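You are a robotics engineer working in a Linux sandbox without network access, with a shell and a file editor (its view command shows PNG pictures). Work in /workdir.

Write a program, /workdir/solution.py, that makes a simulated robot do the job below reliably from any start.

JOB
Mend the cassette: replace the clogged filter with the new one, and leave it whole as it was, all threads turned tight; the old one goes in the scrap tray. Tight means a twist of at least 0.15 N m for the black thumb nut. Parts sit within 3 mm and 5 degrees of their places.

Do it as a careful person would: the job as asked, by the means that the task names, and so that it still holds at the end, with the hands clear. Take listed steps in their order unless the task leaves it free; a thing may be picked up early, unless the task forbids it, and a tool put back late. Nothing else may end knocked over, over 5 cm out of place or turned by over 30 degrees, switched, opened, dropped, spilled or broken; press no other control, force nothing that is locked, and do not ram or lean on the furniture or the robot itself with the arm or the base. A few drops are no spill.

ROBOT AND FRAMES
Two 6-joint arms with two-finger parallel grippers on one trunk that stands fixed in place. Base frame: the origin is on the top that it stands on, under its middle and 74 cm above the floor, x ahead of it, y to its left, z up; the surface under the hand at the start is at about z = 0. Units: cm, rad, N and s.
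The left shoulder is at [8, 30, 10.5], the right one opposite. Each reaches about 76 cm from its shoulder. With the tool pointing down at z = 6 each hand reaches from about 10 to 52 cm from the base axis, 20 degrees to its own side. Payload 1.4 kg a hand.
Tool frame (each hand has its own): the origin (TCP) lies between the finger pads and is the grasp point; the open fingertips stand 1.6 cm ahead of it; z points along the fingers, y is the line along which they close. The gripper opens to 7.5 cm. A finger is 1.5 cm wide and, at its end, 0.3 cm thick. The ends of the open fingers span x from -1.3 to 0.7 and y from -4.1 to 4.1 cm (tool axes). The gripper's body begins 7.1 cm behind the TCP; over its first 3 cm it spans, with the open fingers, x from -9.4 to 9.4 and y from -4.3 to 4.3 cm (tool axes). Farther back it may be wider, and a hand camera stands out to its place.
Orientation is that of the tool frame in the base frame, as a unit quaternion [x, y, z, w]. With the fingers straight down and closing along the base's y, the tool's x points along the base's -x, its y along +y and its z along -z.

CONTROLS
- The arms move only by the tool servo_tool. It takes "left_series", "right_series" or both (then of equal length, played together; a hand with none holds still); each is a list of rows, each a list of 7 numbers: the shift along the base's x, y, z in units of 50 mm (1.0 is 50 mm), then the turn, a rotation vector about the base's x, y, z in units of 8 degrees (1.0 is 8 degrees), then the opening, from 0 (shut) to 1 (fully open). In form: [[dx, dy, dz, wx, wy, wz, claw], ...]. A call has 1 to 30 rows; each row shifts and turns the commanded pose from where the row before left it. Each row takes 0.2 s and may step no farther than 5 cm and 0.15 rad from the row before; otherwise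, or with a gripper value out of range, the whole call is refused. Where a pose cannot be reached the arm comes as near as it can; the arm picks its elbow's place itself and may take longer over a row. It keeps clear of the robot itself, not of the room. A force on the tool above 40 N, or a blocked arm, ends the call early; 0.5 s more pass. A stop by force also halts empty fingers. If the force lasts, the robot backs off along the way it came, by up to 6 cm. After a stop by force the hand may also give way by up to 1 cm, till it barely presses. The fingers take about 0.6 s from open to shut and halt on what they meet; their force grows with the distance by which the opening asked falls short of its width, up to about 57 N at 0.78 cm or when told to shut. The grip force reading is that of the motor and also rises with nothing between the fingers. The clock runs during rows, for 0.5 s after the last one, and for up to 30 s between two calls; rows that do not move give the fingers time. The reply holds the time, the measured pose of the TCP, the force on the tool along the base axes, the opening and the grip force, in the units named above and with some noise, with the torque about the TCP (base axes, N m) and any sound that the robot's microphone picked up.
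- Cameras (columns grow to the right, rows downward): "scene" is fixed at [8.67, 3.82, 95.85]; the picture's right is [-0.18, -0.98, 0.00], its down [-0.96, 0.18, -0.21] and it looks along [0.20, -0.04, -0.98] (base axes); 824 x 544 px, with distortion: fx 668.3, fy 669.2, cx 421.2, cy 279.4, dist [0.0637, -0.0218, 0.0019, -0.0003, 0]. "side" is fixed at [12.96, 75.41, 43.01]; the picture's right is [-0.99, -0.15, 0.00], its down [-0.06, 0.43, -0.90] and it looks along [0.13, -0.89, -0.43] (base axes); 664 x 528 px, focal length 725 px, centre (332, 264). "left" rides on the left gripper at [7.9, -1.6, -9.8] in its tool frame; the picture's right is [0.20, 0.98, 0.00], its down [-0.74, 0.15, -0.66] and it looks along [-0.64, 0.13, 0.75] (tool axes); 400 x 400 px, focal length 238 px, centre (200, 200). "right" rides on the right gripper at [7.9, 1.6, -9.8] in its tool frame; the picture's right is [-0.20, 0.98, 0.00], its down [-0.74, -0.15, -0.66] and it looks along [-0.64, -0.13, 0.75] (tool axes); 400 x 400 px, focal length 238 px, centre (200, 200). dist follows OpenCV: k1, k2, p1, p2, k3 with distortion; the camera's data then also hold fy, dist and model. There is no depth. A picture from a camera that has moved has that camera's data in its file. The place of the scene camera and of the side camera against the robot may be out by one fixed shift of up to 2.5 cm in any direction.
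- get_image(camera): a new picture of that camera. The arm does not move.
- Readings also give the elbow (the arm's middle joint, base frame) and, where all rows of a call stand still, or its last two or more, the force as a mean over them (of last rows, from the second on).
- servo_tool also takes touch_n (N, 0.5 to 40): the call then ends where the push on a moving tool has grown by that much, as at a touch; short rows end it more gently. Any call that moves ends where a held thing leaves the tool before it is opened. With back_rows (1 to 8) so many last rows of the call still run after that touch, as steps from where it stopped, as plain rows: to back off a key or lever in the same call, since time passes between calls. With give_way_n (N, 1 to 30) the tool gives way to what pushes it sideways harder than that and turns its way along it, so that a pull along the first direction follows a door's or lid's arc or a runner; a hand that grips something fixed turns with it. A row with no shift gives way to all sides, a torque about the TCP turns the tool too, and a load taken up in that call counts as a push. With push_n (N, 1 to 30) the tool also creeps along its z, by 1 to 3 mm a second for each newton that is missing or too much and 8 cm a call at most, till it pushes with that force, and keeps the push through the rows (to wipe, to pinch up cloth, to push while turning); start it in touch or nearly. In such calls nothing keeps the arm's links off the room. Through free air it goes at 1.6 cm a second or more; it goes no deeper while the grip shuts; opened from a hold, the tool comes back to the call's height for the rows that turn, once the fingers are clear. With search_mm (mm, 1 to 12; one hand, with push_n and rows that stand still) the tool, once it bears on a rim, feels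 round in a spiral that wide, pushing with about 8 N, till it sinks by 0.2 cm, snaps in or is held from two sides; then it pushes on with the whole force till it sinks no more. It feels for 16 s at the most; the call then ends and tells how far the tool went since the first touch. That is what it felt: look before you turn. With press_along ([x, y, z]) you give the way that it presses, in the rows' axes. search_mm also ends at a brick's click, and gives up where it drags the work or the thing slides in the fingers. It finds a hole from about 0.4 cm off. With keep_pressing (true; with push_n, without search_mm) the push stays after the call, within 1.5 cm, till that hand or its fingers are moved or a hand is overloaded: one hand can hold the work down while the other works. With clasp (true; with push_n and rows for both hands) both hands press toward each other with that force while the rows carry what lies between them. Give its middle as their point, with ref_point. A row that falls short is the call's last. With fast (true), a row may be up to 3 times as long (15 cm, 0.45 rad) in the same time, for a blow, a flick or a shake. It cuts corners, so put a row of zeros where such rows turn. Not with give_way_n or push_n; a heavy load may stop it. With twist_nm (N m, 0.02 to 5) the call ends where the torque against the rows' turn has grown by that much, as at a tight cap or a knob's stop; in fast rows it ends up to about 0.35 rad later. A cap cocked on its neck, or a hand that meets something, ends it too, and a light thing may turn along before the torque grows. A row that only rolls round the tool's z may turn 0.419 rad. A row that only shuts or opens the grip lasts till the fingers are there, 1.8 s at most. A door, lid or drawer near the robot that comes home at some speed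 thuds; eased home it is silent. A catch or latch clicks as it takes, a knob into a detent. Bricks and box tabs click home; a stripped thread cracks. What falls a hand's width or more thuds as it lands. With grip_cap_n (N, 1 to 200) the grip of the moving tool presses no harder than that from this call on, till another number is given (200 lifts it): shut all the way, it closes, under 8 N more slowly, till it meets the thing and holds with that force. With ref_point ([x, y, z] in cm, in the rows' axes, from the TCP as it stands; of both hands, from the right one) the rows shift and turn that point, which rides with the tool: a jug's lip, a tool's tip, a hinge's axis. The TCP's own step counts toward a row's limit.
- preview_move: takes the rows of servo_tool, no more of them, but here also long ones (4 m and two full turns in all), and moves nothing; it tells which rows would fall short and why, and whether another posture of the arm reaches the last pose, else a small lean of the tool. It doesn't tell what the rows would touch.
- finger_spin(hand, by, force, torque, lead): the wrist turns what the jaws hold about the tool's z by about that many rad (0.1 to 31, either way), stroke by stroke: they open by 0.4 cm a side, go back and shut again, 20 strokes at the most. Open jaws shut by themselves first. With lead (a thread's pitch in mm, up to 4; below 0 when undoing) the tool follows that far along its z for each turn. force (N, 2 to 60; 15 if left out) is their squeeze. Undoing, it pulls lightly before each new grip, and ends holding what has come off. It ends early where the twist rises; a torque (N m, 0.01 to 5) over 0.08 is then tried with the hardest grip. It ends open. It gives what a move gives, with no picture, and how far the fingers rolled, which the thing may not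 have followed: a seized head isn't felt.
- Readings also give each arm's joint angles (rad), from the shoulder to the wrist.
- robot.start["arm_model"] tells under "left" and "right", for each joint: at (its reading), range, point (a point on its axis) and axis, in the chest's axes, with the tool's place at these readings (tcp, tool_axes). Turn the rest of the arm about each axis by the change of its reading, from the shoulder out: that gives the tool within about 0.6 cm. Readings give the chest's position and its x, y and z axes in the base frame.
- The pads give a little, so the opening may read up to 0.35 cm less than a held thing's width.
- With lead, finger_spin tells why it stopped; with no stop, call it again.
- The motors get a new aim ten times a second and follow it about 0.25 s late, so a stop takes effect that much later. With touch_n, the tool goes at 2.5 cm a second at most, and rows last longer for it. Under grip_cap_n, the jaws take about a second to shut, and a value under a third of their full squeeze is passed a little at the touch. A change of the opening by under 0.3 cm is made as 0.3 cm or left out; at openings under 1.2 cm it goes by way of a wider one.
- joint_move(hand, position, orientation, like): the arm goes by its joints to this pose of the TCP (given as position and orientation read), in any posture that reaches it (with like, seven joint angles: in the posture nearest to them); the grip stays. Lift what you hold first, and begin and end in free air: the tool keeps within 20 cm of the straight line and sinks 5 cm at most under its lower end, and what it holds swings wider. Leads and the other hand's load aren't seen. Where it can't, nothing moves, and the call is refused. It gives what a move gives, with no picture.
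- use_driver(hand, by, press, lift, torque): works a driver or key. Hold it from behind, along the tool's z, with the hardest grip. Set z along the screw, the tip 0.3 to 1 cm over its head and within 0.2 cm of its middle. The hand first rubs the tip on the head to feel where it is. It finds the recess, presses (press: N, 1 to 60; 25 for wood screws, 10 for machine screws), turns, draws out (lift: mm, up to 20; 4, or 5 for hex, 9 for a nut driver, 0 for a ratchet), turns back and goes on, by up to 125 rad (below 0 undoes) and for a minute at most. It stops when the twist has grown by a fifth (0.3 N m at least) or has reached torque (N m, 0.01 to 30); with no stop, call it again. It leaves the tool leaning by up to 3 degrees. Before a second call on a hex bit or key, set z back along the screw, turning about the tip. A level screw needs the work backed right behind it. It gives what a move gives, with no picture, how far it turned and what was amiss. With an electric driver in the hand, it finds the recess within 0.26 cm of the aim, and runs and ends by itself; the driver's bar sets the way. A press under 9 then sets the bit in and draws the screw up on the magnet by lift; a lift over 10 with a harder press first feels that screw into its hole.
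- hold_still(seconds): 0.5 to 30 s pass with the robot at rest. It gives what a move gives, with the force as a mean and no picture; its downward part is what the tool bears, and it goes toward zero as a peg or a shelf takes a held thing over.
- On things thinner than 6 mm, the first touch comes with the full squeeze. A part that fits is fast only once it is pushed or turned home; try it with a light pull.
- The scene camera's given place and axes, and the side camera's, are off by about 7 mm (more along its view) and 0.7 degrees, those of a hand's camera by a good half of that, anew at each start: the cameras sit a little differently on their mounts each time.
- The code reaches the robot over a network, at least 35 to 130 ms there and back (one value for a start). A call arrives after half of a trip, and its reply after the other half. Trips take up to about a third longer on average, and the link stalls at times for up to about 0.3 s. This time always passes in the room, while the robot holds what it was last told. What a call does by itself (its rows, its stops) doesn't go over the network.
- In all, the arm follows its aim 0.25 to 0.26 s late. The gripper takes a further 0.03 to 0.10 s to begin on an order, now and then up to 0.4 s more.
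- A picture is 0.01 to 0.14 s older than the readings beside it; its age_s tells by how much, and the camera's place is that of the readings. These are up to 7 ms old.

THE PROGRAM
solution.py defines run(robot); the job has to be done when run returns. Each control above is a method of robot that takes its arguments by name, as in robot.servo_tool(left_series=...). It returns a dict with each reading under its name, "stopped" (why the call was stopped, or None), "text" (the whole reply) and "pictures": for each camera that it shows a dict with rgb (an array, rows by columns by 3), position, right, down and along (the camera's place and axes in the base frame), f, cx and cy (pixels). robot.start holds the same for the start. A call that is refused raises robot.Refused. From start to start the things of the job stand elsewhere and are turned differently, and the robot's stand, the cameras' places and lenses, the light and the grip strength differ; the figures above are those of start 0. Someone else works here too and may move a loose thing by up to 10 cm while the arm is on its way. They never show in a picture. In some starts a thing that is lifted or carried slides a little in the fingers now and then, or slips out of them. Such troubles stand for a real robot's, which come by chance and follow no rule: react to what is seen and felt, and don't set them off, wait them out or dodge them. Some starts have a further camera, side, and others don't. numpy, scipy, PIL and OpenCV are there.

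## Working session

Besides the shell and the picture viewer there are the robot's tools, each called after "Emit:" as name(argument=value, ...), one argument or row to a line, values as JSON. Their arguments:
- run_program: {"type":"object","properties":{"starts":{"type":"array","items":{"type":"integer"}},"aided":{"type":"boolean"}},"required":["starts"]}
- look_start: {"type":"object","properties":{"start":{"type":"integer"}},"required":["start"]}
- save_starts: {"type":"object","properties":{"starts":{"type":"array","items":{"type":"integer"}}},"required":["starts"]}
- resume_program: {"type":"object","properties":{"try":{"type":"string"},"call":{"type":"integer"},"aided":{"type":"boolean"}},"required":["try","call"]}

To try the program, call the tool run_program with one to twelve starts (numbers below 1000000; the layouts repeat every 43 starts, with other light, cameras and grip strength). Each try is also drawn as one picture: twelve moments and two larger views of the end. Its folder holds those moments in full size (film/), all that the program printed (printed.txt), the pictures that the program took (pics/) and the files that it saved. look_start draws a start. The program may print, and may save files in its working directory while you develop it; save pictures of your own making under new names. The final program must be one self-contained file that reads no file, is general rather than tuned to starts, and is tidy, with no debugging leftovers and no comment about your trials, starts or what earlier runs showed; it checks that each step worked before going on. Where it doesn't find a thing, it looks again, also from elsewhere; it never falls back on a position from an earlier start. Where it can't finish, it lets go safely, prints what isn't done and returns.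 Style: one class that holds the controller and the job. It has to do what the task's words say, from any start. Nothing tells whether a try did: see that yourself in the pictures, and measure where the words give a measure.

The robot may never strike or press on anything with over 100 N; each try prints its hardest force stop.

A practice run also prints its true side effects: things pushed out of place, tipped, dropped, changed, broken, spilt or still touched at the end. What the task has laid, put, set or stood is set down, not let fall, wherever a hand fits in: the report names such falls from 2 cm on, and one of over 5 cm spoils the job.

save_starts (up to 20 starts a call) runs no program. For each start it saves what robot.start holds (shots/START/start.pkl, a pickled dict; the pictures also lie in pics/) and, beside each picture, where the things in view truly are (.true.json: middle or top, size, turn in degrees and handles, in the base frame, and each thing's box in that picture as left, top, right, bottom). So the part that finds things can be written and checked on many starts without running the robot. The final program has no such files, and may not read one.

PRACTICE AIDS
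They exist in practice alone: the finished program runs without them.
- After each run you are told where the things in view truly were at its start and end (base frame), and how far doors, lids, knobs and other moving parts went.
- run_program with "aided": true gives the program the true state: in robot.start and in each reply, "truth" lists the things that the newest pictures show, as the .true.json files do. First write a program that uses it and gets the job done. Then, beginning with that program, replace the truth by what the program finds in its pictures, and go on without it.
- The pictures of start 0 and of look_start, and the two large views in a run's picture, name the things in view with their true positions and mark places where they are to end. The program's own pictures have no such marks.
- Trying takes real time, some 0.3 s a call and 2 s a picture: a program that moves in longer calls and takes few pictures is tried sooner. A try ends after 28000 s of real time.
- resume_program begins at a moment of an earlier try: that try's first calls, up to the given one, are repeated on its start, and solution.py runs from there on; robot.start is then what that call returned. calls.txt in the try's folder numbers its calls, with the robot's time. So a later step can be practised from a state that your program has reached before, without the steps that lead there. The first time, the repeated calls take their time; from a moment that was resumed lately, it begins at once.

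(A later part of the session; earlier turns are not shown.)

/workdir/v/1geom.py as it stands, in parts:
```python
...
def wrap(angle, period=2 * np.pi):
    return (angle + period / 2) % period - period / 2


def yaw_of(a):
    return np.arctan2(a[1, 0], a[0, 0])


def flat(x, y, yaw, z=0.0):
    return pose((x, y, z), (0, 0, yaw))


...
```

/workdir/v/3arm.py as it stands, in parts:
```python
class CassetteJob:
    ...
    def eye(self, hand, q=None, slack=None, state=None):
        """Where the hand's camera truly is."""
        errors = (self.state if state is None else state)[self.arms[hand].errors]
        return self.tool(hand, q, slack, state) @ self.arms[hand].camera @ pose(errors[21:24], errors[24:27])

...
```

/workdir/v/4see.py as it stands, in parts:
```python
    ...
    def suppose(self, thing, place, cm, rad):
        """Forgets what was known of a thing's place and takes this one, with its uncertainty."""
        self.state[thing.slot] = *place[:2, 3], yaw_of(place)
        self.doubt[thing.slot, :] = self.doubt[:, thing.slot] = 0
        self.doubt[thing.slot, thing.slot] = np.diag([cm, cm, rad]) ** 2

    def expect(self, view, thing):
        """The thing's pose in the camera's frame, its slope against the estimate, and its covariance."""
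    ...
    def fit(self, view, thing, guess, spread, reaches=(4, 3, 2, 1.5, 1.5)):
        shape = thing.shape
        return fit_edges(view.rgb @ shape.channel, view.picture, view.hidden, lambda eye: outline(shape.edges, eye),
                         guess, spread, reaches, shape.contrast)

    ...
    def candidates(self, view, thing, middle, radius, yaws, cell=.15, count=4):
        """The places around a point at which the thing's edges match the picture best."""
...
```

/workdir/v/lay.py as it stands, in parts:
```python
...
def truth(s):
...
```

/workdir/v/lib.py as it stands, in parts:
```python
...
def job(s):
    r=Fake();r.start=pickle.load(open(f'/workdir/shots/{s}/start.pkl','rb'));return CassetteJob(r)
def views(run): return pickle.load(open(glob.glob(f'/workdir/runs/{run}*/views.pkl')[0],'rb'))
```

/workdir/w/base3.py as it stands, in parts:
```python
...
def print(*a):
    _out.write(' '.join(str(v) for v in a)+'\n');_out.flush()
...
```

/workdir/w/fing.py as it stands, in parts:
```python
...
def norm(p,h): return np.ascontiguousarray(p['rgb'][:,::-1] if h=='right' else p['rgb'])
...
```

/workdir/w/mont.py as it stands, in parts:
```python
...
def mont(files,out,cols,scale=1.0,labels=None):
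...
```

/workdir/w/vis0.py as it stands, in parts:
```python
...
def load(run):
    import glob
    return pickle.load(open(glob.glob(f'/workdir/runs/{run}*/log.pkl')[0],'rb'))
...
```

```bash
cd /workdir/v; cat 4see.py 5find.py dev.py x0.py x7.py lib.py mk.sh
```

```text
    # ------------------------------------------------------------ seeing

    def blind_spots(self, hand):
        """The pixels of a hand's camera that the hand itself and its load hide."""
        arm = self.arms[hand]
        hidden = np.ones(arm.lens["rgb"].shape[:2], np.uint8)
        hidden[3:310, 3:-3] = 0
        for hull in self.hulls(hand):
            hide(hidden, arm.lens, apply(inverse(arm.camera), hull))
        return hidden

    def hulls(self, hand):
        """Convex hulls, in the tool frame, of a hand's fingers and its load."""
        arm = self.arms[hand]
        fingers = [(FINGER_HULL + (0, self.reading[hand + "_finger_gap"] / 2, 0)) * (1, side, 1) for side in (-1, 1)]
        return fingers + ([apply(arm.grasp, corners(arm.held.shape.size))] if arm.held else [])

    def photograph(self, hand):
        arm, other = self.arms[hand], OTHER[hand]
        picture = self.robot.get_image(camera=hand)["pictures"][hand]
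        hidden, across = self.blind_spots(hand), inverse(self.eye(hand)) @ self.tool(other)
        for hull in self.hulls(other) + [BODY_HULL]:
            if (apply(across, hull)[:, 2] > 1).all():
                hide(hidden, picture, apply(across, hull))
        return SimpleNamespace(hand=hand, picture=picture, rgb=picture["rgb"], hidden=hidden > 0, q=arm.q, slack=arm.slack)

    def place_of(self, thing, state=None):
        return flat(*(self.state if state is None else state)[thing.slot], thing.level)

    def suppose(self, thing, place, cm, rad):
        """Forgets what was known of a thing's place and takes this one, with its uncertainty."""
        self.state[thing.slot] = *place[:2, 3], yaw_of(place)
        self.doubt[thing.slot, :] = self.doubt[:, thing.slot] = 0
        self.doubt[thing.slot, thing.slot] = np.diag([cm, cm, rad]) ** 2

    def expect(self, view, thing):
        """The thing's pose in the camera's frame, its slope against the estimate, and its covariance."""
        def relative(state):
            return inverse(self.eye(view.hand, view.q, view.slack, state)) @ self.place_of(thing, state)

        guess, slope = relative(self.state), np.zeros((6, len(self.state)))
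        for i in np.r_[self.arms[view.hand].errors, thing.slot]:
            state = self.state.copy()
            state[i] += 1e-4
            slope[:, i] = difference(inverse(guess) @ relative(state), np.eye(4)) / 1e-4
        return guess, slope, slope @ self.doubt @ slope.T + np.diag([.025, .025, .03, .003, .002, .001]) ** 2

    def fit(self, view, thing, guess, spread, reaches=(4, 3, 2, 1.5, 1.5)):
        shape = thing.shape
        return fit_edges(view.rgb @ shape.channel, view.picture, view.hidden, lambda eye: outline(shape.edges, eye),
                         guess, spread, reaches, shape.contrast)

    def learn(self, fit, guess, slope, spread):
        """Takes a fitted pose into the estimate."""
        gain = self.doubt @ slope.T @ np.linalg.inv(spread)
        self.state += gain @ difference(inverse(guess) @ fit.pose, np.eye(4))
        self.doubt -= gain @ (spread - fit.spread) @ gain.T
        self.doubt = (self.doubt + self.doubt.T) / 2

    def ground(self, view, image, level, xs, ys):
        """An image redrawn from above on a level plane; hidden places are NaN."""
        points = np.dstack([*np.meshgrid(xs, ys), np.full((len(ys), len(xs)), level)])
        seen = apply(inverse(self.eye(view.hand, view.q, view.slack)), points)
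        pixels = np.where(seen[..., 2:] > 1, project(view.picture, seen), -9).astype(np.float32)
        image = np.where(view.hidden.reshape(view.hidden.shape + (1,) * (image.ndim - 2)), np.nan, image)
        return cv2.remap(image.astype(np.float32), pixels[..., 0], pixels[..., 1], cv2.INTER_LINEAR,
                         borderMode=cv2.BORDER_CONSTANT, borderValue=(np.nan,) * 3)

    def candidates(self, view, thing, middle, radius, yaws, cell=.15, count=4):
        """The places around a point at which the thing's edges match the picture best."""
        edges, eye = thing.shape.edges, self.eye(view.hand, view.q, view.slack)[:3, 3]
        edges = edges[::1 + 2 * (len(edges) // 160)]
        inner, pad = int(radius / cell), int(np.hypot(*thing.shape.size[:2]) / 2 / cell) + 2
        offsets = np.arange(-inner - pad, inner + pad + 1) * cell
        xs, ys = middle[0] + offsets, middle[1] + offsets
        image, slopes = view.rgb @ thing.shape.channel, {}
        for z in np.unique(edges[:, 2:4]):
            plan = cv2.GaussianBlur(self.ground(view, image, thing.level + z, xs, ys), (5, 5), .9)
            gy, gx = np.nan_to_num(np.gradient(plan))
            slopes[z] = np.array([gx, gy]) / np.sqrt(gx ** 2 + gy ** 2 + 25)
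        size = 2 * inner + 1
        best, best_yaw = np.full((size, size), -1.0), np.zeros((size, size))
        for yaw in yaws:
            turn, answers, score = rotation((0, 0, yaw))[:2, :2], {}, np.zeros((size, size), np.float32)
            for edge in edges:
                key = tuple(edge[2:])
                if key not in answers:
                    nx, ny = (turn @ edge[4:6]).tolist()
                    facing = (eye[0] - xs) * nx + ((eye[1] - ys) * ny)[:, None] > 0
                    near, far = (-float(edge[6]) * (slopes[z][0] * nx + slopes[z][1] * ny) for z in (edge[3], edge[2]))
                    answers[key] = np.maximum(np.where(facing, near, far), -.3)
                i, j = np.rint(turn @ edge[:2] / cell).astype(int) + pad
                score += answers[key][j:j + size, i:i + size]
            best_yaw[score > best] = yaw
            best = np.maximum(best, score)
        found = []
        for _ in range(count):
            j, i = np.unravel_index(best.argmax(), best.shape)
            found.append(flat(xs[i + pad], ys[j + pad], best_yaw[j, i], thing.level))
            cv2.circle(best, (int(i), int(j)), int(.8 / cell), -2, -1)
        return found

    def viewpoints(self, hand, thing, margin=0.0, heading=None):
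        """Yields poses of the tool from which its camera shows a thing well, the best first."""
        arm, place, size = self.arms[hand], self.place_of(thing), thing.shape.size
        points = apply(place, np.mgrid[-1:1:9j, -1:1:3j, 1:2].reshape(3, -1).T
                       * (size[0] / 2 + margin, size[1] / 2 + margin, size[2]))
        hidden, options = cv2.dilate(self.blind_spots(hand), np.ones((9, 9))), []
        heading = yaw_of(-self.tool(hand)) if heading is None else heading
        heights = [(CARRY, 0)] if arm.held else [(CARRY + .7, 0), (13, 0), (16, 0), (16, .2)]
        for turn, (z, lean), back, aside in product(np.arange(12) * np.pi / 6 + yaw_of(place), heights,
                                                    (-3, 0, 3, 6, 10, 15), (-6, 0, 6)):
            goal = self.leaning(hand, down(*place[:2, 3], z, turn) @ pose((back, aside, 0)), lean)
            x, y = goal[:2, 3]
            if 12 < x < 41 and np.hypot(x, y) > 19 and abs(self.roll_for(hand, goal)) < 1.9:
                seen = apply(inverse(goal @ arm.camera), points)
                cells = np.clip(project(arm.lens, seen), 0, len(hidden) - 1).astype(int)
                options.append((hidden[cells[:, 1], cells[:, 0]].mean() + np.linalg.norm(seen, axis=1).mean() / 60
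                                + .03 * abs(wrap(turn - heading)) + .2 * lean, goal))
        for _, goal in sorted(options, key=lambda option: option[0])[:300]:
            if self.room(hand, goal) > .05:
                yield goal

    def survey(self, hand):
        """Yields views of all the table within the hand's reach."""
        base = self.arms[hand].points[0]
        for bearing, near in ((.8, 0), (.2, 0), (-.45, 0), (-1.1, 0), (-1.1, 1), (-.35, 1), (.4, 1)):
            radius, z, lean = (18, 16, 0) if near else (31, 17, .12)
            goal = flat(*base[:2], bearing * SIDE[hand]) @ down(radius, 0, z, 0)
            while self.room(hand, self.leaning(hand, goal, lean)) < .02 and lean < .4:
                lean += .04
            self.travel(hand, self.leaning(hand, goal, lean))
            yield self.photograph(hand)


import pickle, time
np.set_printoptions(precision=2,suppress=True,linewidth=200)
_out=open('dbg.txt','a')
def dbg(*a):
    _out.write(' '.join(('%.2f'%v if isinstance(v,(float,np.floating)) else str(v)) for v in a)+'\n');_out.flush()
D6=np.array([1,1,1,57.3,57.3,57.3])
class Spy:
    def __init__(s,r): s.r=r;s.start=r.start;s.log=[];s.Refused=r.Refused;s.truth={};s.note(r.start);s.n=0
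    def note(s,o):
        for t in o.get('truth',[]):
            if 'centre' in t and 'nut' not in t['name']: s.truth[t['name']]=t
        nuts=[t for t in o.get('truth',[]) if 'nut' in t['name']]
        if nuts: s.truth['nuts']=nuts
    def __getattr__(s,n):
        def f(**k):
            o=getattr(s.r,n)(**k);s.log.append((n,'',k,o));s.note(o);s.n+=1;return o
        return f
class Dev(CassetteJob):
    def __init__(s,robot):
        s.views=[];s.spy=Spy(robot)
        if 'arm_model' in robot.start and RESUME is None: CassetteJob.__init__(s,s.spy)
        elif isinstance(RESUME,int):
            now=s.spy.start;s.spy.start=pickle.load(open(f'/workdir/shots/{RESUME}/start.pkl','rb'));CassetteJob.__init__(s,s.spy);s.take_reading(now)
            for a in s.arms.values(): a.lag*=0
        else:
            import glob
            d=pickle.load(open(glob.glob(f'/workdir/runs/{RESUME[0]}*/marks.pkl')[0],'rb'))[RESUME[1]]
            s.__dict__.update(d['job']);s.robot=s.spy;s.spy.n=d['n']
            for n,t in s.things.items(): t.shape=SHAPES[n]
        s.marks={}
    def mark(s,name):
        d={k:v for k,v in s.__dict__.items() if k not in('robot','spy','views','marks')}
        for t in s.things.values(): t.shape=None
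        s.marks[name]=dict(job=pickle.loads(pickle.dumps(d)),n=s.spy.n);dbg('MARK',name,'call',s.spy.n,'t',s.reading['time_s'])
        for n,t in s.things.items(): t.shape=SHAPES[n]
    def photograph(s,h):
        v=CassetteJob.photograph(s,h)
        s.views.append(dict(n=s.spy.n,hand=h,picture=v.picture,hidden=v.hidden,gap=s.reading[h+'_finger_gap'],eye=s.eye(h),tool=s.tool(h),q=v.q,slack=v.slack,state=s.state.copy(),truth=dict(s.spy.truth)))
        return v
    def show(s,h,tag=''):
        o=s.reading;T=s.tool(h)
        dbg(tag,'t',o['time_s'],T[:3,3],'tilt',np.degrees(T[:2,2]),'head %.1f'%np.degrees(yaw_of(-T)),'F',np.array(o[h+'_contact_force']),'T',np.array(o[h+'_wrist_torque']),'gap',o[h+'_finger_gap'],o[h+'_finger_force'],o['stopped'] or '',*[f'{k}: {v}' for k,v in o.items() if 'sound' in k or 'reach' in k])
    def tr(s,*names):
        T=s.spy.truth
        dbg('    truth',[(t['name'][:5],*t['centre'],t['yaw'],t['tilt']) for n in names for k in T if n in k for t in (T[k] if k=='nuts' else [T[k]])])
    def save(s):
        pickle.dump(s.marks,open('marks.pkl','wb'));pickle.dump(s.views,open('views.pkl','wb'))
        pickle.dump([(n,k,{a:b for a,b in o.items() if a not in('pictures','text','truth')}) for n,_,k,o in s.spy.log],open('calls.pkl','wb'))
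def run(robot):
    x=Dev(robot)
    try: exp(x)
    except Exception:
        import traceback;dbg(traceback.format_exc())
    finally: x.save()
def glook(x,h,first=False,name='grille'):
    g=x.things[name];v=x.photograph(h);guess,slope,spread=x.expect(v,g)
    if first:
        C=x.candidates(v,g,x.state[g.slot],5,x.state[g.slot][2]+np.arange(-.15,.16,.03))
        f=max([x.fit(v,g,inverse(x.eye(h))@c,spread,(6,4,3,2,1.5,1.5)) for c in C],key=lambda f:f.share);f=x.fit(v,g,f.pose,spread)
    else: f=x.fit(v,g,guess,spread,(8,6,4,3,2,1.5,1.5))
    if f.share>.8: x.learn(f,guess,slope,spread)
    dbg('   look',int(f.shown.sum()),f.share,difference(inverse(guess)@f.pose,np.eye(4))*D6,x.state[g.slot]*[1,1,57.3])
def tplace(x,name):
    t=x.spy.truth[name];return flat(*t['centre'][:2],np.radians(t['yaw']+(90 if 'tray' in name else 0)))
RESUME=None
def exp(x):
    for h in HANDS: x.rest(h)
    for h in HANDS:
        for v in x.survey(h): x.views[-1]['tag']='survey'
        x.rest(h)
    g=x.things['grille'];g.level=3.5;x.suppose(g,tplace(x,'grille'),1,.03)
    for h in HANDS:
        used=[]
        for k in range(5):
            T=next((T for T in x.viewpoints(h,g,2 if k==0 else 0) if all(abs(wrap(yaw_of(T)-u))>.7 for u in used)),None)
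            if T is None: break
            used.append(yaw_of(T));x.travel(h,T);x.show(h);glook(x,h,k<2);x.views[-1]['tag']='cal'
        x.rest(h)
    for n,tn in(('new filter','new filter'),('tray','scrap tray')):
        t=x.things[n];x.suppose(t,tplace(x,tn),1,.03);h='left' if x.state[t.slot][1]>0 else 'right'
        x.travel(h,next(x.viewpoints(h,t,1)));x.photograph(h);x.views[-1]['tag']=n;x.rest(h)
    x.mark('end')
import pickle,time,sys,glob,os
sys.path.append('/workdir/w')
from mont import mont
exec(''.join(open('/workdir/v/'+f).read() for f in sorted(os.listdir('/workdir/v')) if f[0].isdigit() and f.endswith('.py')))
np.set_printoptions(precision=2,suppress=True,linewidth=200)
class Fake:
    class Refused(Exception): pass
def job(s):
    r=Fake();r.start=pickle.load(open(f'/workdir/shots/{s}/start.pkl','rb'));return CassetteJob(r)
def views(run): return pickle.load(open(glob.glob(f'/workdir/runs/{run}*/views.pkl')[0],'rb'))
#!/bin/bash
cd /workdir/v; cat [0-9]*.py dev.py x0.py $1 > ../solution.py; python3 -m py_compile ../solution.py
```

```bash
cd /workdir; ls runs/024_start21 runs/024_start21/film; cat runs/024_start21/calls.txt | cut -c1-200; cat runs/024_start21/printed.txt | head; cat w/mont.py
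```

```text
runs/024_start21:
calls.pkl
calls.txt
dbg.txt
film
film.png
marks.pkl
pics
printed.txt
solution.py
views.pkl

runs/024_start21/film:
00_0s.png
01_0s.png
02_5s.png
03_5s.png
04_5s.png
05_12s.png
06_12s.png
07_18s.png
08_18s.png
09_18s.png
10_23s.png
11_23s.png
1 2.5 s servo_tool
2 5.1 s servo_tool
3 7.5 s servo_tool
4 7.5 s get_image
5 9.7 s servo_tool
6 9.7 s get_image
7 12.1 s servo_tool
8 12.1 s get_image
9 14.5 s servo_tool
10 14.5 s get_image
11 16.3 s servo_tool
12 16.3 s get_image
13 18.3 s servo_tool
14 18.4 s get_image
15 20.3 s servo_tool
16 20.4 s get_image
17 21.6 s servo_tool
18 23.0 s servo_tool
import cv2,sys,numpy as np
def mont(files,out,cols,scale=1.0,labels=None):
    ims=[]
    for i,f in enumerate(files):
        im=cv2.imread(f) if isinstance(f,str) else f
        if im is None: im=np.zeros((100,100,3),np.uint8)
        im=cv2.resize(im,None,fx=scale,fy=scale,interpolation=cv2.INTER_AREA if scale<1 else cv2.INTER_CUBIC)
        cv2.putText(im,str(labels[i]) if labels else (f[-30:] if isinstance(f,str) else str(i)),(5,18),0,0.55,(0,255,255),2)
        ims.append(im)
    h=max(i.shape[0] for i in ims);w=max(i.shape[1] for i in ims)
    rows=(len(ims)+cols-1)//cols
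    M=np.zeros((rows*h,cols*w,3),np.uint8)
    for i,im in enumerate(ims): M[i//cols*h:i//cols*h+im.shape[0],i%cols*w:i%cols*w+im.shape[1]]=im
    cv2.imwrite(out,M)
if __name__=='__main__':
    mont(sys.argv[4:],sys.argv[1],int(sys.argv[2]),float(sys.argv[3]))
```

View /workdir/runs/024_start21/film.png

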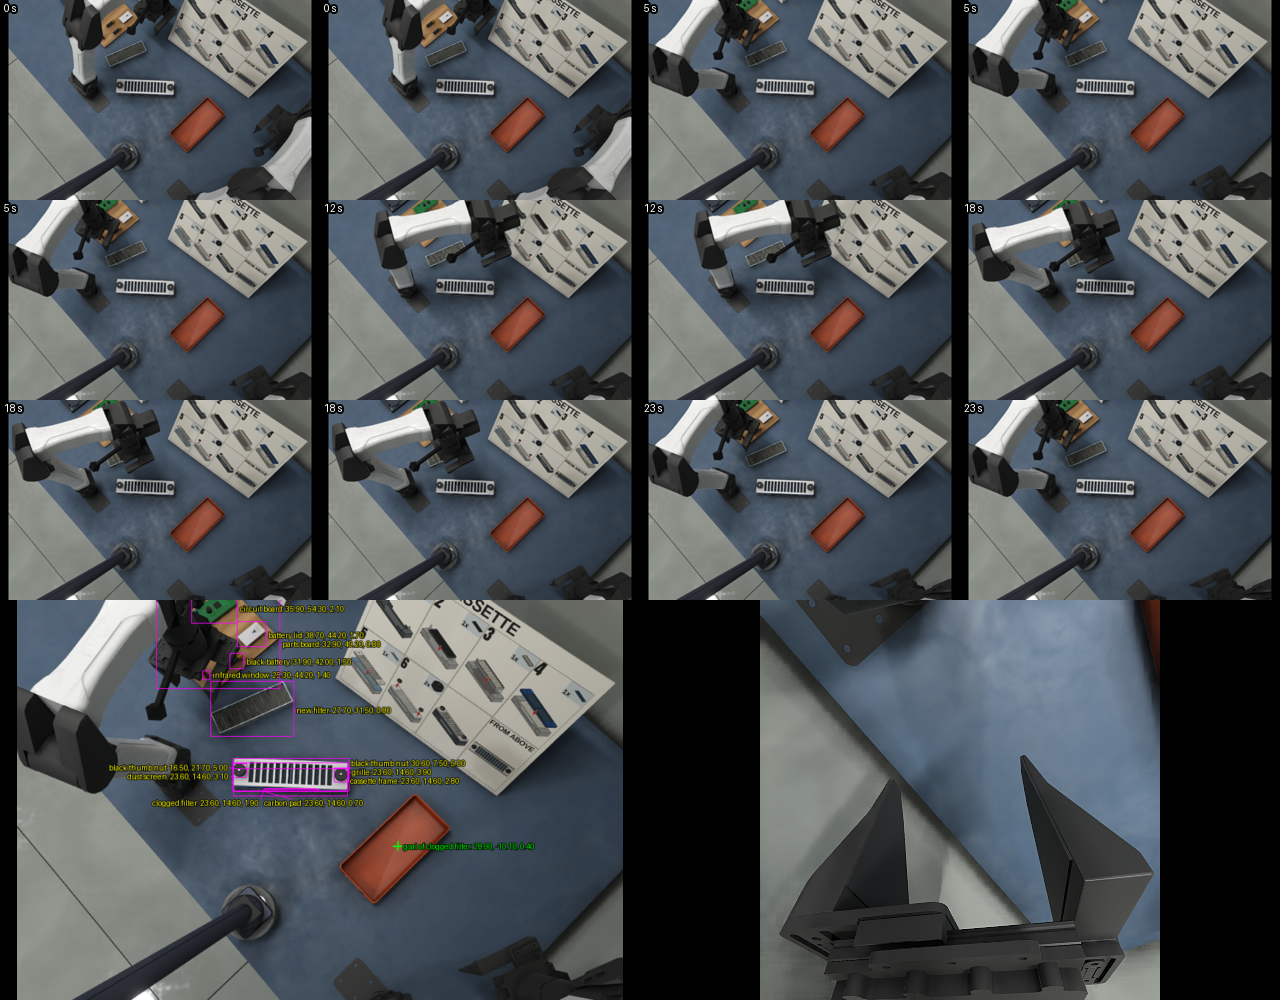

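```bash
cd /workdir; python3 - <<'E'
import sys,pickle,glob,cv2
sys.path.append('w')
from mont import mont
ims=[];lab=[]
for s in (21,12,2,7):
    d=pickle.load(open(f'shots/{s}/start.pkl','rb'))
    for c in ('scene','side'):
        if c in d['pictures']: ims.append(d['pictures'][c]['rgb'][...,::-1].copy());lab.append(f'{s} {c}')
mont(ims,'v/m0.png',3,.62,lab)
for s in (21,12,2):
    c=pickle.load(open(f'runs/024_start{s}/calls.pkl','rb'))
    o=c[-1][2];print(s,{k:o[k] for k in o if 'right' in k or k=='stopped'})
E
```

```text
21 {'stopped': 'stopped in row 5 (right hand): the arm was blocked (forearm on something outside); the commanded pose is now the measured one', 'right_position': [19.43, -35.52, 15.01], 'right_orientation': [0.194, 0.978, 0.053, -0.062], 'right_contact_force': [-0.2, 1.8, 1.3], 'right_wrist_torque': [0.16, 0.13, 0.0], 'right_finger_gap': 7.49, 'right_finger_force': 0.0, 'right_joint angles': [-0.45, -0.185, 0.0, 1.929, 1.543, 1.501, -0.065], 'right_elbow': [3.48, -28.79, 36.49], "right joints allow a turn about the tool's z of": [1.047, -0.873], 'the right forearm leant on something, up to 40 N': '', 'stopped in row 5 (right hand)': 'the arm was blocked (forearm on something outside); the commanded pose is now the measured one'}
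12 {'stopped': 'stopped in row 5 (right hand): the arm was blocked (forearm on something outside); the commanded pose is now the measured one', 'right_position': [19.27, -35.53, 14.93], 'right_orientation': [0.193, 0.978, 0.051, -0.061], 'right_contact_force': [-0.4, 1.7, 0.5], 'right_wrist_torque': [0.1, 0.1, 0.0], 'right_finger_gap': 7.5, 'right_finger_force': 0.1, 'right_joint angles': [-0.45, -0.19, 0.0, 1.936, 1.539, 1.504, -0.066], 'right_elbow': [3.3, -28.72, 36.42], "right joints allow a turn about the tool's z of": [1.047, -1.047], 'the right forearm leant on something, up to 39 N': '', 'stopped in row 5 (right hand)': 'the arm was blocked (forearm on something outside); the commanded pose is now the measured one'}
2 {'stopped': 'stopped in row 6 (right hand): the arm was blocked (forearm on something outside); the commanded pose is now the measured one', 'right_position': [21.05, -39.18, 15.59], 'right_orientation': [0.259, 0.965, 0.026, -0.042], 'right_contact_force': [-0.4, 1.5, -1.3], 'right_wrist_torque': [0.1, 0.06, -0.01], 'right_finger_gap': 7.5, 'right_finger_force': 0.0, 'right_joint angles': [-0.56, -0.106, 0.0, 1.826, 1.518, 1.546, -0.037], 'right_elbow': [5.28, -29.6, 36.8], "right joints allow a turn about the tool's z of": [1.745, -1.571], 'the right forearm leant on something, up to 26 N': '', 'stopped in row 6 (right hand)': 'the arm was blocked (forearm on something outside); the commanded pose is now the measured one'}
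```

View /workdir/v/m0.png

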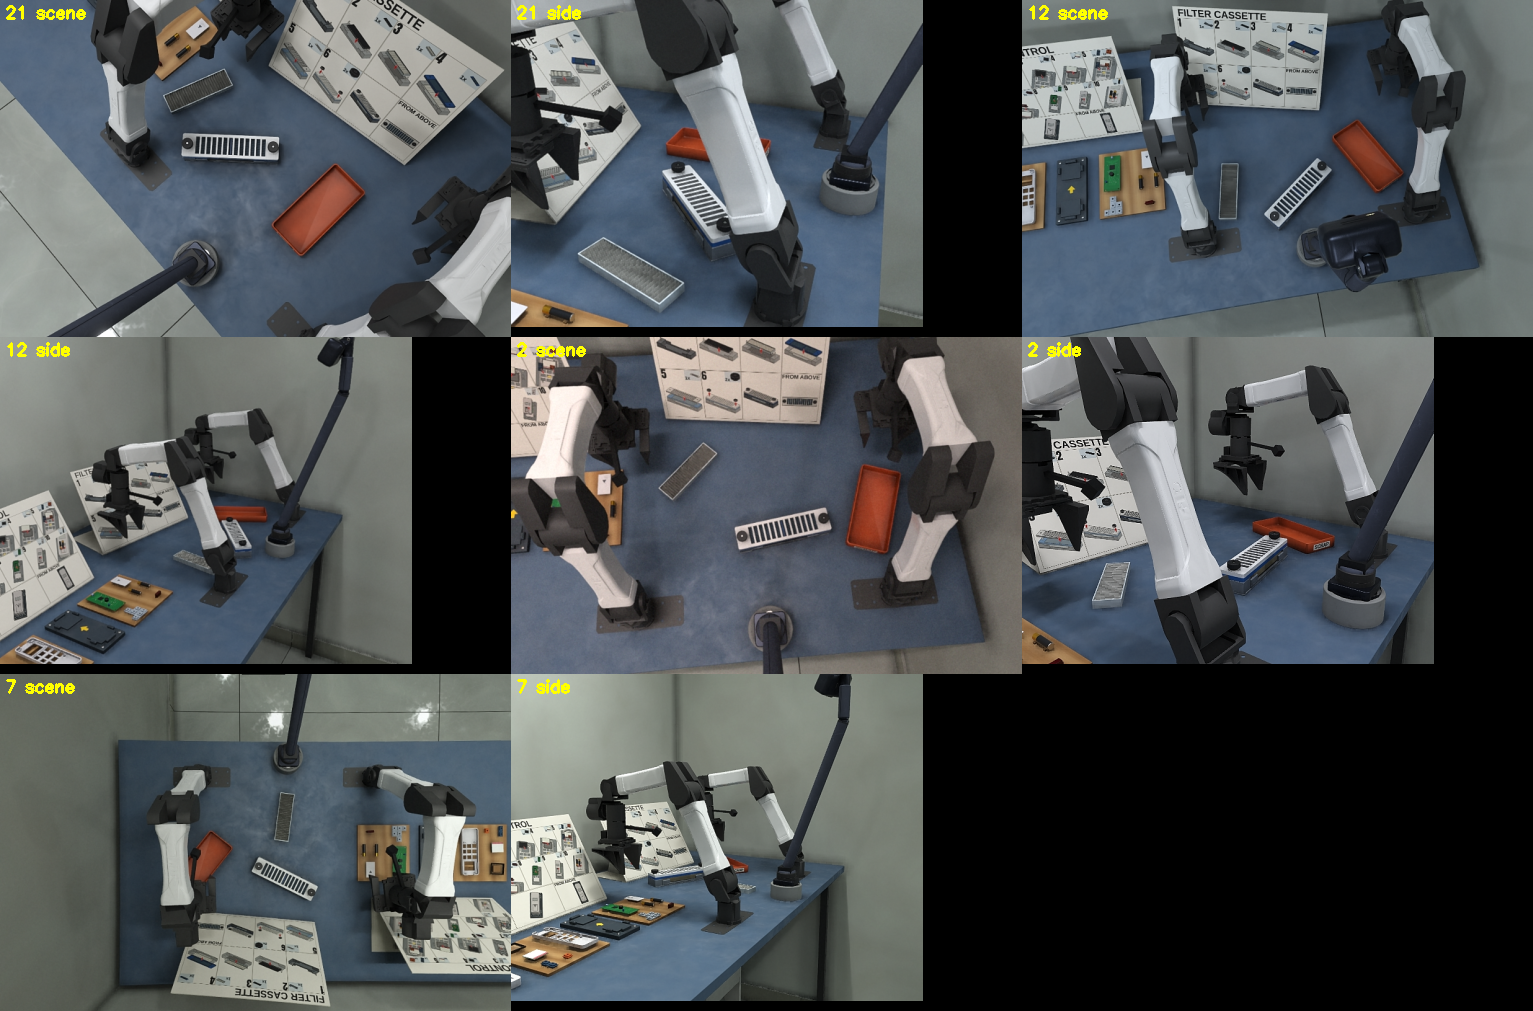

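```bash
cd /workdir/v; cat lay.py | head -30; cat > t11.py <<'E'
from lib import *
from lay import truth
ims=[]
for s in range(43):
    d=pickle.load(open(f'/workdir/shots/{s}/start.pkl','rb'));p=d['pictures']['scene']
    xs=np.arange(75,-15,-.5);ys=np.arange(60,-95,-.5)
    P=np.dstack([*np.meshgrid(ys,xs)[::-1],np.zeros((len(xs),len(ys)))])-p['position']
    c=np.dstack([P@np.array(p[k]) for k in('right','down','along')])
    u=(c[...,0]/c[...,2]*p['f']+p['cx']).astype('f');v=(c[...,1]/c[...,2]*p['f']+p['cy']).astype('f')
    im=cv2.remap(p['rgb'][...,::-1].copy(),u,v,cv2.INTER_LINEAR)
    for y in (-45,-60,-75): j=int((60-y)*2);im[::3,j]=(0,255,255)
    ims.append(im[:,110:])
mont(ims,'m0.png',8,1,list(range(43)))
E
python3 t11.py
```

```text
import json,glob,numpy as np,cv2
def truth(s):
    out={};nuts=[]
    for f in sorted(glob.glob(f'/workdir/shots/{s}/*.true.json')+glob.glob(f'/workdir/shots/{s}/pics/*.true.json')):
        d=json.load(open(f));d=d if isinstance(d,list) else d.get('things',d)
        for t in d:
            if 'centre' not in t: continue
            if 'nut' in t['name']:
                if all(np.linalg.norm(np.subtract(t['centre'],n['centre']))>1 for n in nuts): nuts.append(t)
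            else: out.setdefault(t['name'],t)
    out['nuts']=nuts
    return out
K=2.6
def px(p): return (int(170-p[1]*K),int(190-p[0]*K))
def box(im,c,L,W,yaw,col,th=-1):
    R=np.array([[np.cos(yaw),-np.sin(yaw)],[np.sin(yaw),np.cos(yaw)]])
    P=np.array([px(np.array(c[:2])+R@(a*L/2,b*W/2)) for a,b in((1,1),(1,-1),(-1,-1),(-1,1))])
    cv2.fillConvexPoly(im,P,col) if th<0 else cv2.polylines(im,[P],True,col,th)
def draw(s):
    im=np.full((210,340,3),60,np.uint8);T=truth(s)
    for y in(30,-30): cv2.circle(im,px((6,y)),int(5*K),(0,0,0),-1);cv2.circle(im,px((6,y)),int(41*K),(90,90,90),1)
    cv2.circle(im,px((0,0)),int(6.5*K),(0,0,0),-1)
    for n,t in T.items():
        if n=='nuts' or n in('carbon pad','dust screen','grille','clogged filter'): continue
        sz=t['size'];col={'cassette frame':(255,255,255),'new filter':(0,255,0),'scrap tray':(0,120,255)}.get(n,(160,130,130))
        L,W=sz[:2]
        box(im,t['centre'],L,W,np.radians(t['yaw']),col)
    cv2.rectangle(im,(0,0),(339,209),(0,0,0));cv2.putText(im,str(s),(4,204),0,.6,(0,255,255),2)
    return im
if __name__=='__main__':
```

View /workdir/v/m0.png

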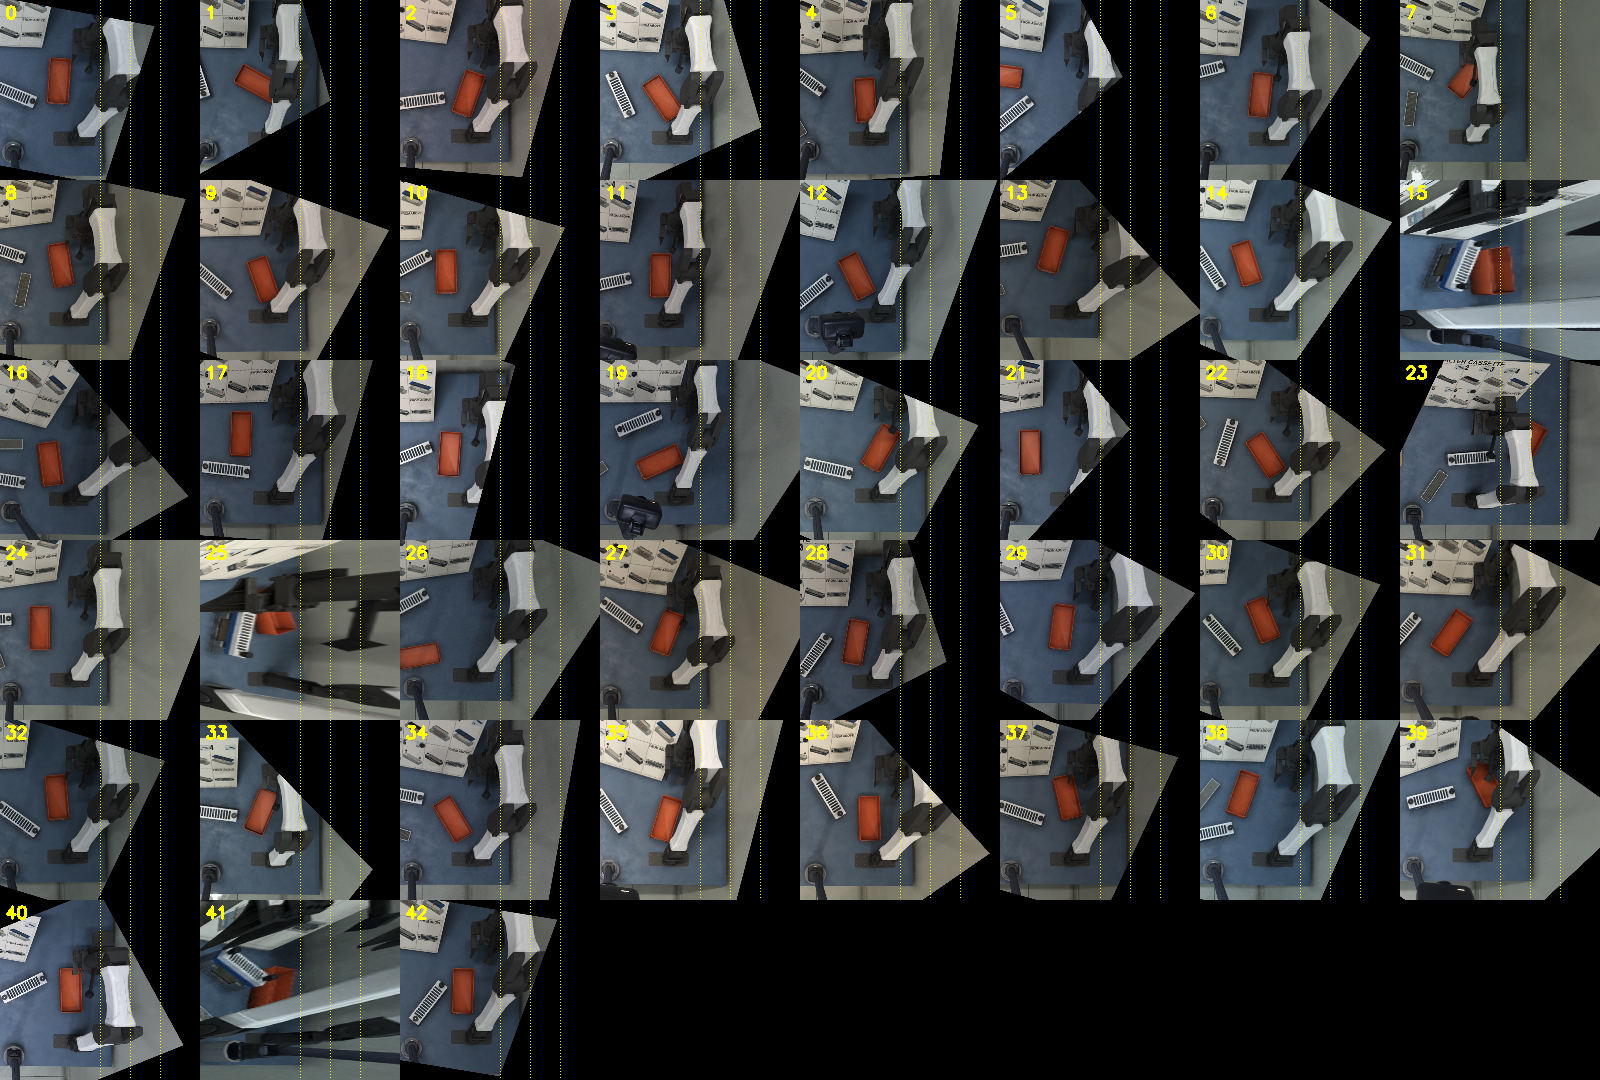

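```bash
cd /workdir/v; cat > t11.py <<'E'
from lib import *
V=views('024_start7')
mont([v['picture']['rgb'][...,::-1].copy() for v in V],'m0.png',7,.55,[f"{i} {v['hand'][0]} {v.get('tag')}" for i,v in enumerate(V)])
E
python3 t11.py; cat ../runs/024_start7/dbg.txt | grep look
```

```text
   look 281 0.99 [ 0.37  0.19  0.19  0.91  0.45 -5.32] [  41.6    -1.19 -118.54]
   look 288 0.97 [ 0.25 -0.16  0.02 -0.47  0.03 -0.17] [  41.6    -1.42 -116.8 ]
   look 290 0.98 [ 0.05  0.16  0.07  0.02 -0.1  -0.08] [  41.56   -1.54 -116.29]
   look 262 0.99 [-0.13 -0.04 -0.08 -0.04  0.01  0.08] [  41.56   -1.55 -116.2 ]
   look 290 0.97 [-1.97 -0.47  0.74  0.48  4.26 -1.48] [  41.13   -1.7  -116.6 ]
   look 290 0.99 [ 0.07 -0.12 -0.02 -0.06  0.16  0.14] [  41.     -1.73 -116.79]
   look 285 0.96 [-0.01 -0.08 -0.09 -0.09 -0.19 -0.06] [  40.94   -1.8  -116.92]
```

View /workdir/v/m0.png

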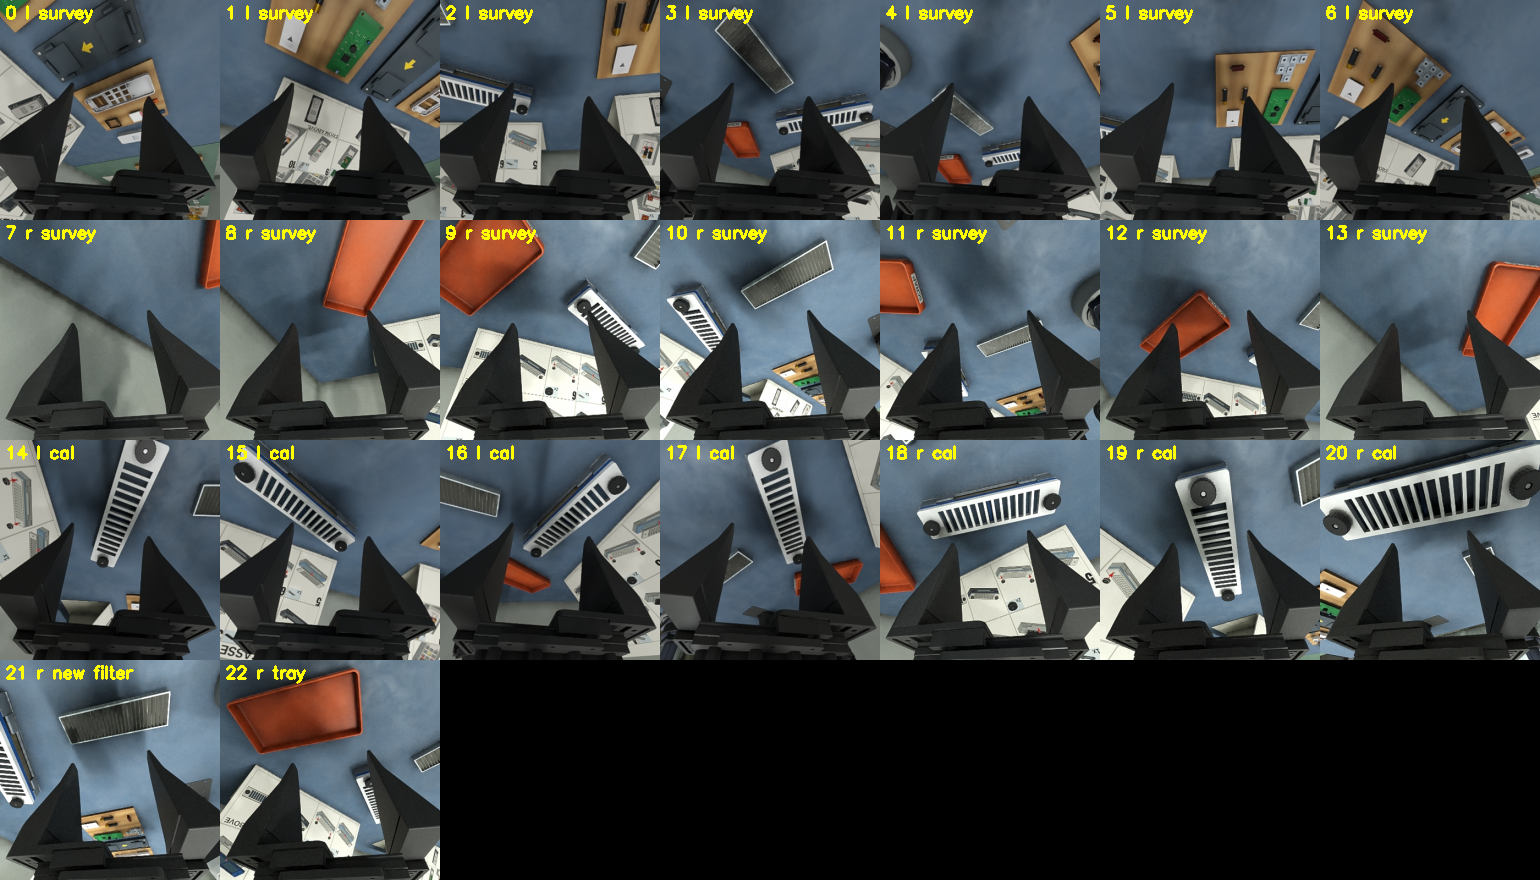

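```bash
cd /workdir/v; cat > t12.py <<'E'
from lib import *
from lay import truth
def V2(v): return SimpleNamespace(hand=v['hand'],picture=v['picture'],rgb=v['picture']['rgb'],hidden=v['hidden'],q=v['q'],slack=v['slack'])
def tp(s,n):
    t=truth(s)[{'tray':'scrap tray'}.get(n,n)];return flat(*t['centre'][:2],np.radians(t['yaw']+(90 if 'tray' in n else 0)))
if __name__=='__main__':
  for s in map(int,sys.argv[2:]):
    x=job(s);V=views(f'{sys.argv[1]}_start{s}');x.things['grille'].level=3.5
    for n in('grille','new filter','tray'):
        g=x.things[n];T=tp(s,n);out=[];t0=time.time()
        for i,v in enumerate(V):
            if v.get('tag')!='survey': continue
            w=V2(v);eye=x.eye(w.hand,w.q,w.slack);mid=eye[:2,3]+eye[:2,2]*17
            best=None
            for c in x.candidates(w,g,mid,18,np.arange(0,np.pi,.07),.25,3):
                x.suppose(g,c,1,.07);guess,slope,spread=x.expect(w,g)
                f=x.fit(w,g,guess,spread,(6,4,3,2,1.5,1.5))
                if best is None or f.matched.sum()>best[0].matched.sum(): best=f,c
            f,c=best;P=eye@f.pose
            out.append((f.matched.mean(),i,f.share,f.surprise,np.linalg.norm(c[:2,3]-T[:2,3]),np.degrees(wrap(yaw_of(c)-yaw_of(T),np.pi))))
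        print(s,n,'%.1fs'%(time.time()-t0),' | '.join('m%.2f v%d s%.2f u%.0f d%.1f a%.0f'%o for o in sorted(out)[::-1][:5]))
E
python3 t12.py 024 7 39 23 21 12 2
```

```text
7 grille 2.8s m0.53 v10 s0.69 u7 d3.9 a-3 | m0.52 v2 s0.99 u0 d1.7 a-7 | m0.31 v9 s0.72 u4 d1.6 a1 | m0.30 v3 s0.50 u1 d2.5 a-3 | m0.30 v0 s0.30 u1 d62.8 a-71
7 new filter 2.1s m1.00 v10 s1.00 u11 d2.7 a0 | m1.00 v3 s1.00 u1 d0.5 a-4 | m0.77 v0 s0.77 u4 d66.0 a4 | m0.69 v11 s1.00 u9 d3.1 a-4 | m0.68 v4 s1.00 u2 d1.6 a-4
7 tray 2.1s m0.70 v12 s0.91 u6 d1.7 a-5 | m0.63 v8 s1.00 u8 d1.6 a-1 | m0.58 v9 s0.96 u6 d1.9 a-1 | m0.56 v0 s0.70 u5 d100.5 a31 | m0.53 v13 s0.83 u7 d1.6 a-1
39 grille 2.8s m0.93 v9 s0.99 u5 d1.6 a1 | m0.80 v10 s0.98 u7 d2.7 a-3 | m0.65 v4 s0.74 u18 d3.2 a1 | m0.55 v3 s0.57 u3 d7.8 a1 | m0.43 v0 s0.45 u4 d73.3 a77
39 new filter 2.1s m1.00 v4 s1.00 u3 d1.5 a-2 | m0.70 v5 s1.00 u3 d1.2 a-2 | m0.63 v0 s0.66 u7 d55.7 a26 | m0.61 v3 s0.61 u2 d35.9 a-54 | m0.52 v10 s0.56 u1 d24.0 a-58
39 tray 2.1s m0.89 v8 s0.99 u10 d2.5 a-2 | m0.61 v0 s0.67 u7 d106.1 a58 | m0.53 v9 s0.94 u4 d2.8 a-2 | m0.52 v5 s0.76 u4 d72.7 a-22 | m0.47 v12 s0.90 u10 d2.0 a2
23 grille 2.7s m0.97 v12 s0.97 u2 d0.3 a1 | m0.73 v13 s0.88 u1 d0.9 a1 | m0.38 v6 s0.39 u2 d72.5 a89 | m0.29 v11 s0.57 u1 d3.4 a1 | m0.28 v5 s0.30 u2 d69.0 a-87
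23 new filter 2.0s m1.00 v11 s1.00 u0 d1.1 a2 | m0.71 v12 s0.71 u11 d25.6 a-46 | m0.68 v10 s0.68 u4 d35.3 a30 | m0.65 v3 s1.00 u4 d2.2 a-2 | m0.61 v6 s0.61 u2 d59.3 a38Traceback (most recent call last):
  File "/workdir/v/t12.py", line 10, in <module>
    g=x.things[n];T=tp(s,n);out=[];t0=time.time()
                    ~~^^^^^
  File "/workdir/v/t12.py", line 5, in tp
    t=truth(s)[{'tray':'scrap tray'}.get(n,n)];return flat(*t['centre'][:2],np.radians(t['yaw']+(90 if 'tray' in n else 0)))
      ~~~~~~~~^^^^^^^^^^^^^^^^^^^^^^^^^^^^^^^^
KeyError: 'scrap tray'
```

```bash
cd /workdir; grep -l preview_move runs/*/solution.py | tail -3; grep -rh "would meet" runs/*/dbg.txt runs/*/printed.txt | cut -c1-420 | sort | uniq -c | sort -rn | head -4; grep -n -B2 -A8 "preview_move" $(grep -l preview_move runs/*/solution.py | tail -1) | head -60; tail -n 3 runs/011_start0/calls.txt; ls -la --time-style=full-iso runs/011_start0 | head -12
```

```text
runs/019_start0/solution.py
      1 {'stopped': None, 'text': 'left hand would fall short: row 1 (row 1: the arm would meet the other arm; short by 0.1 cm and 0.454 rad; no clear posture reaches the last pose from here; it does with the tool turned by [0.035, -0.262, 0.0] rad about the base axes)', 'left hand would fall short': 'row 1 (row 1: the arm would meet the other arm; short by 0.1 cm and 0.454 rad; no clear posture reaches the last pose from he
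      1 step t 101.50 [31.39  8.49  6.22] tilt [ 1.74 -1.75] head -82.7 F [ 3.7 -2.9  2.7] T [-0.15  0.    0.81] gap 2.40 55.30  left hand out of reach, approached as far as the arm can: row 1 (row 1: the arm would meet the other arm; short by 0.6 cm and 0.035 rad)
      1 <run_path>.Trouble: the right hand was stopped: row 13 (row 13: the arm would meet the robot's body; short by 0.4 cm and 0.087 rad)
      1    >> {'stopped': None, 'time_s': 441.4, 'right hand out of reach, approached as far as the arm can': "row 3 (row 3: the arm would meet the robot's body; short by 0.0 cm and 0.0 rad)"}
566-                T=at_roll(x,h,p,6.15,roll);ra=rowsof(x,h,[T]);rb=rowsof(x,o,[H])
567-                if ra is None: s+='  ?  ';continue
568:                try: r=x.robot.preview_move(**{h+'_series':ra,o+'_series':rb})
569-                except x.robot.Refused as e: s+='  R  ';continue
570-                if first or ('meet' in r['text'] and first is False): dbg({k:v for k,v in r.items()});first=False if first else None
571-                m=re.search(r'short by ([\d.]+) cm',r['text'])
572-                s+=(' %4s'%(m.group(1) if m else 'x') if 'meet' in r['text'] else '  .  ')
573-            dbg('   holder %4d'%rel,s)
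216 311.1 s servo_tool
217 311.9 s servo_tool
218 312.0 s get_image
total 10612
drwxr-xr-x  4 agent agent    4096 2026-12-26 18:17:26.206143005 +0000 .
drwxr-xr-x 35 agent agent    4096 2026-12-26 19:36:36.922343382 +0000 ..
-rw-r--r--  1 agent agent    4780 1970-01-01 00:00:00.000000000 +0000 calls.txt
-rw-r--r--  1 agent agent    5258 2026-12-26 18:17:11.114142369 +0000 dbg.txt
drwxr-xr-x  2 agent agent    4096 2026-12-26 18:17:26.182143004 +0000 film
-rw-r--r--  1 agent agent 1395390 1970-01-01 00:00:00.000000000 +0000 film.png
-rw-r--r--  1 agent agent 9421157 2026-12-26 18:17:11.122142369 +0000 log.pkl
drwxr-xr-x  2 agent agent    4096 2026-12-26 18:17:11.082519007 +0000 pics
-rw-r--r--  1 agent agent       0 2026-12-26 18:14:35.657770109 +0000 printed.txt
-rw-r--r--  1 agent agent   11892 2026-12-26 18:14:35.122028256 +0000 solution.py
```

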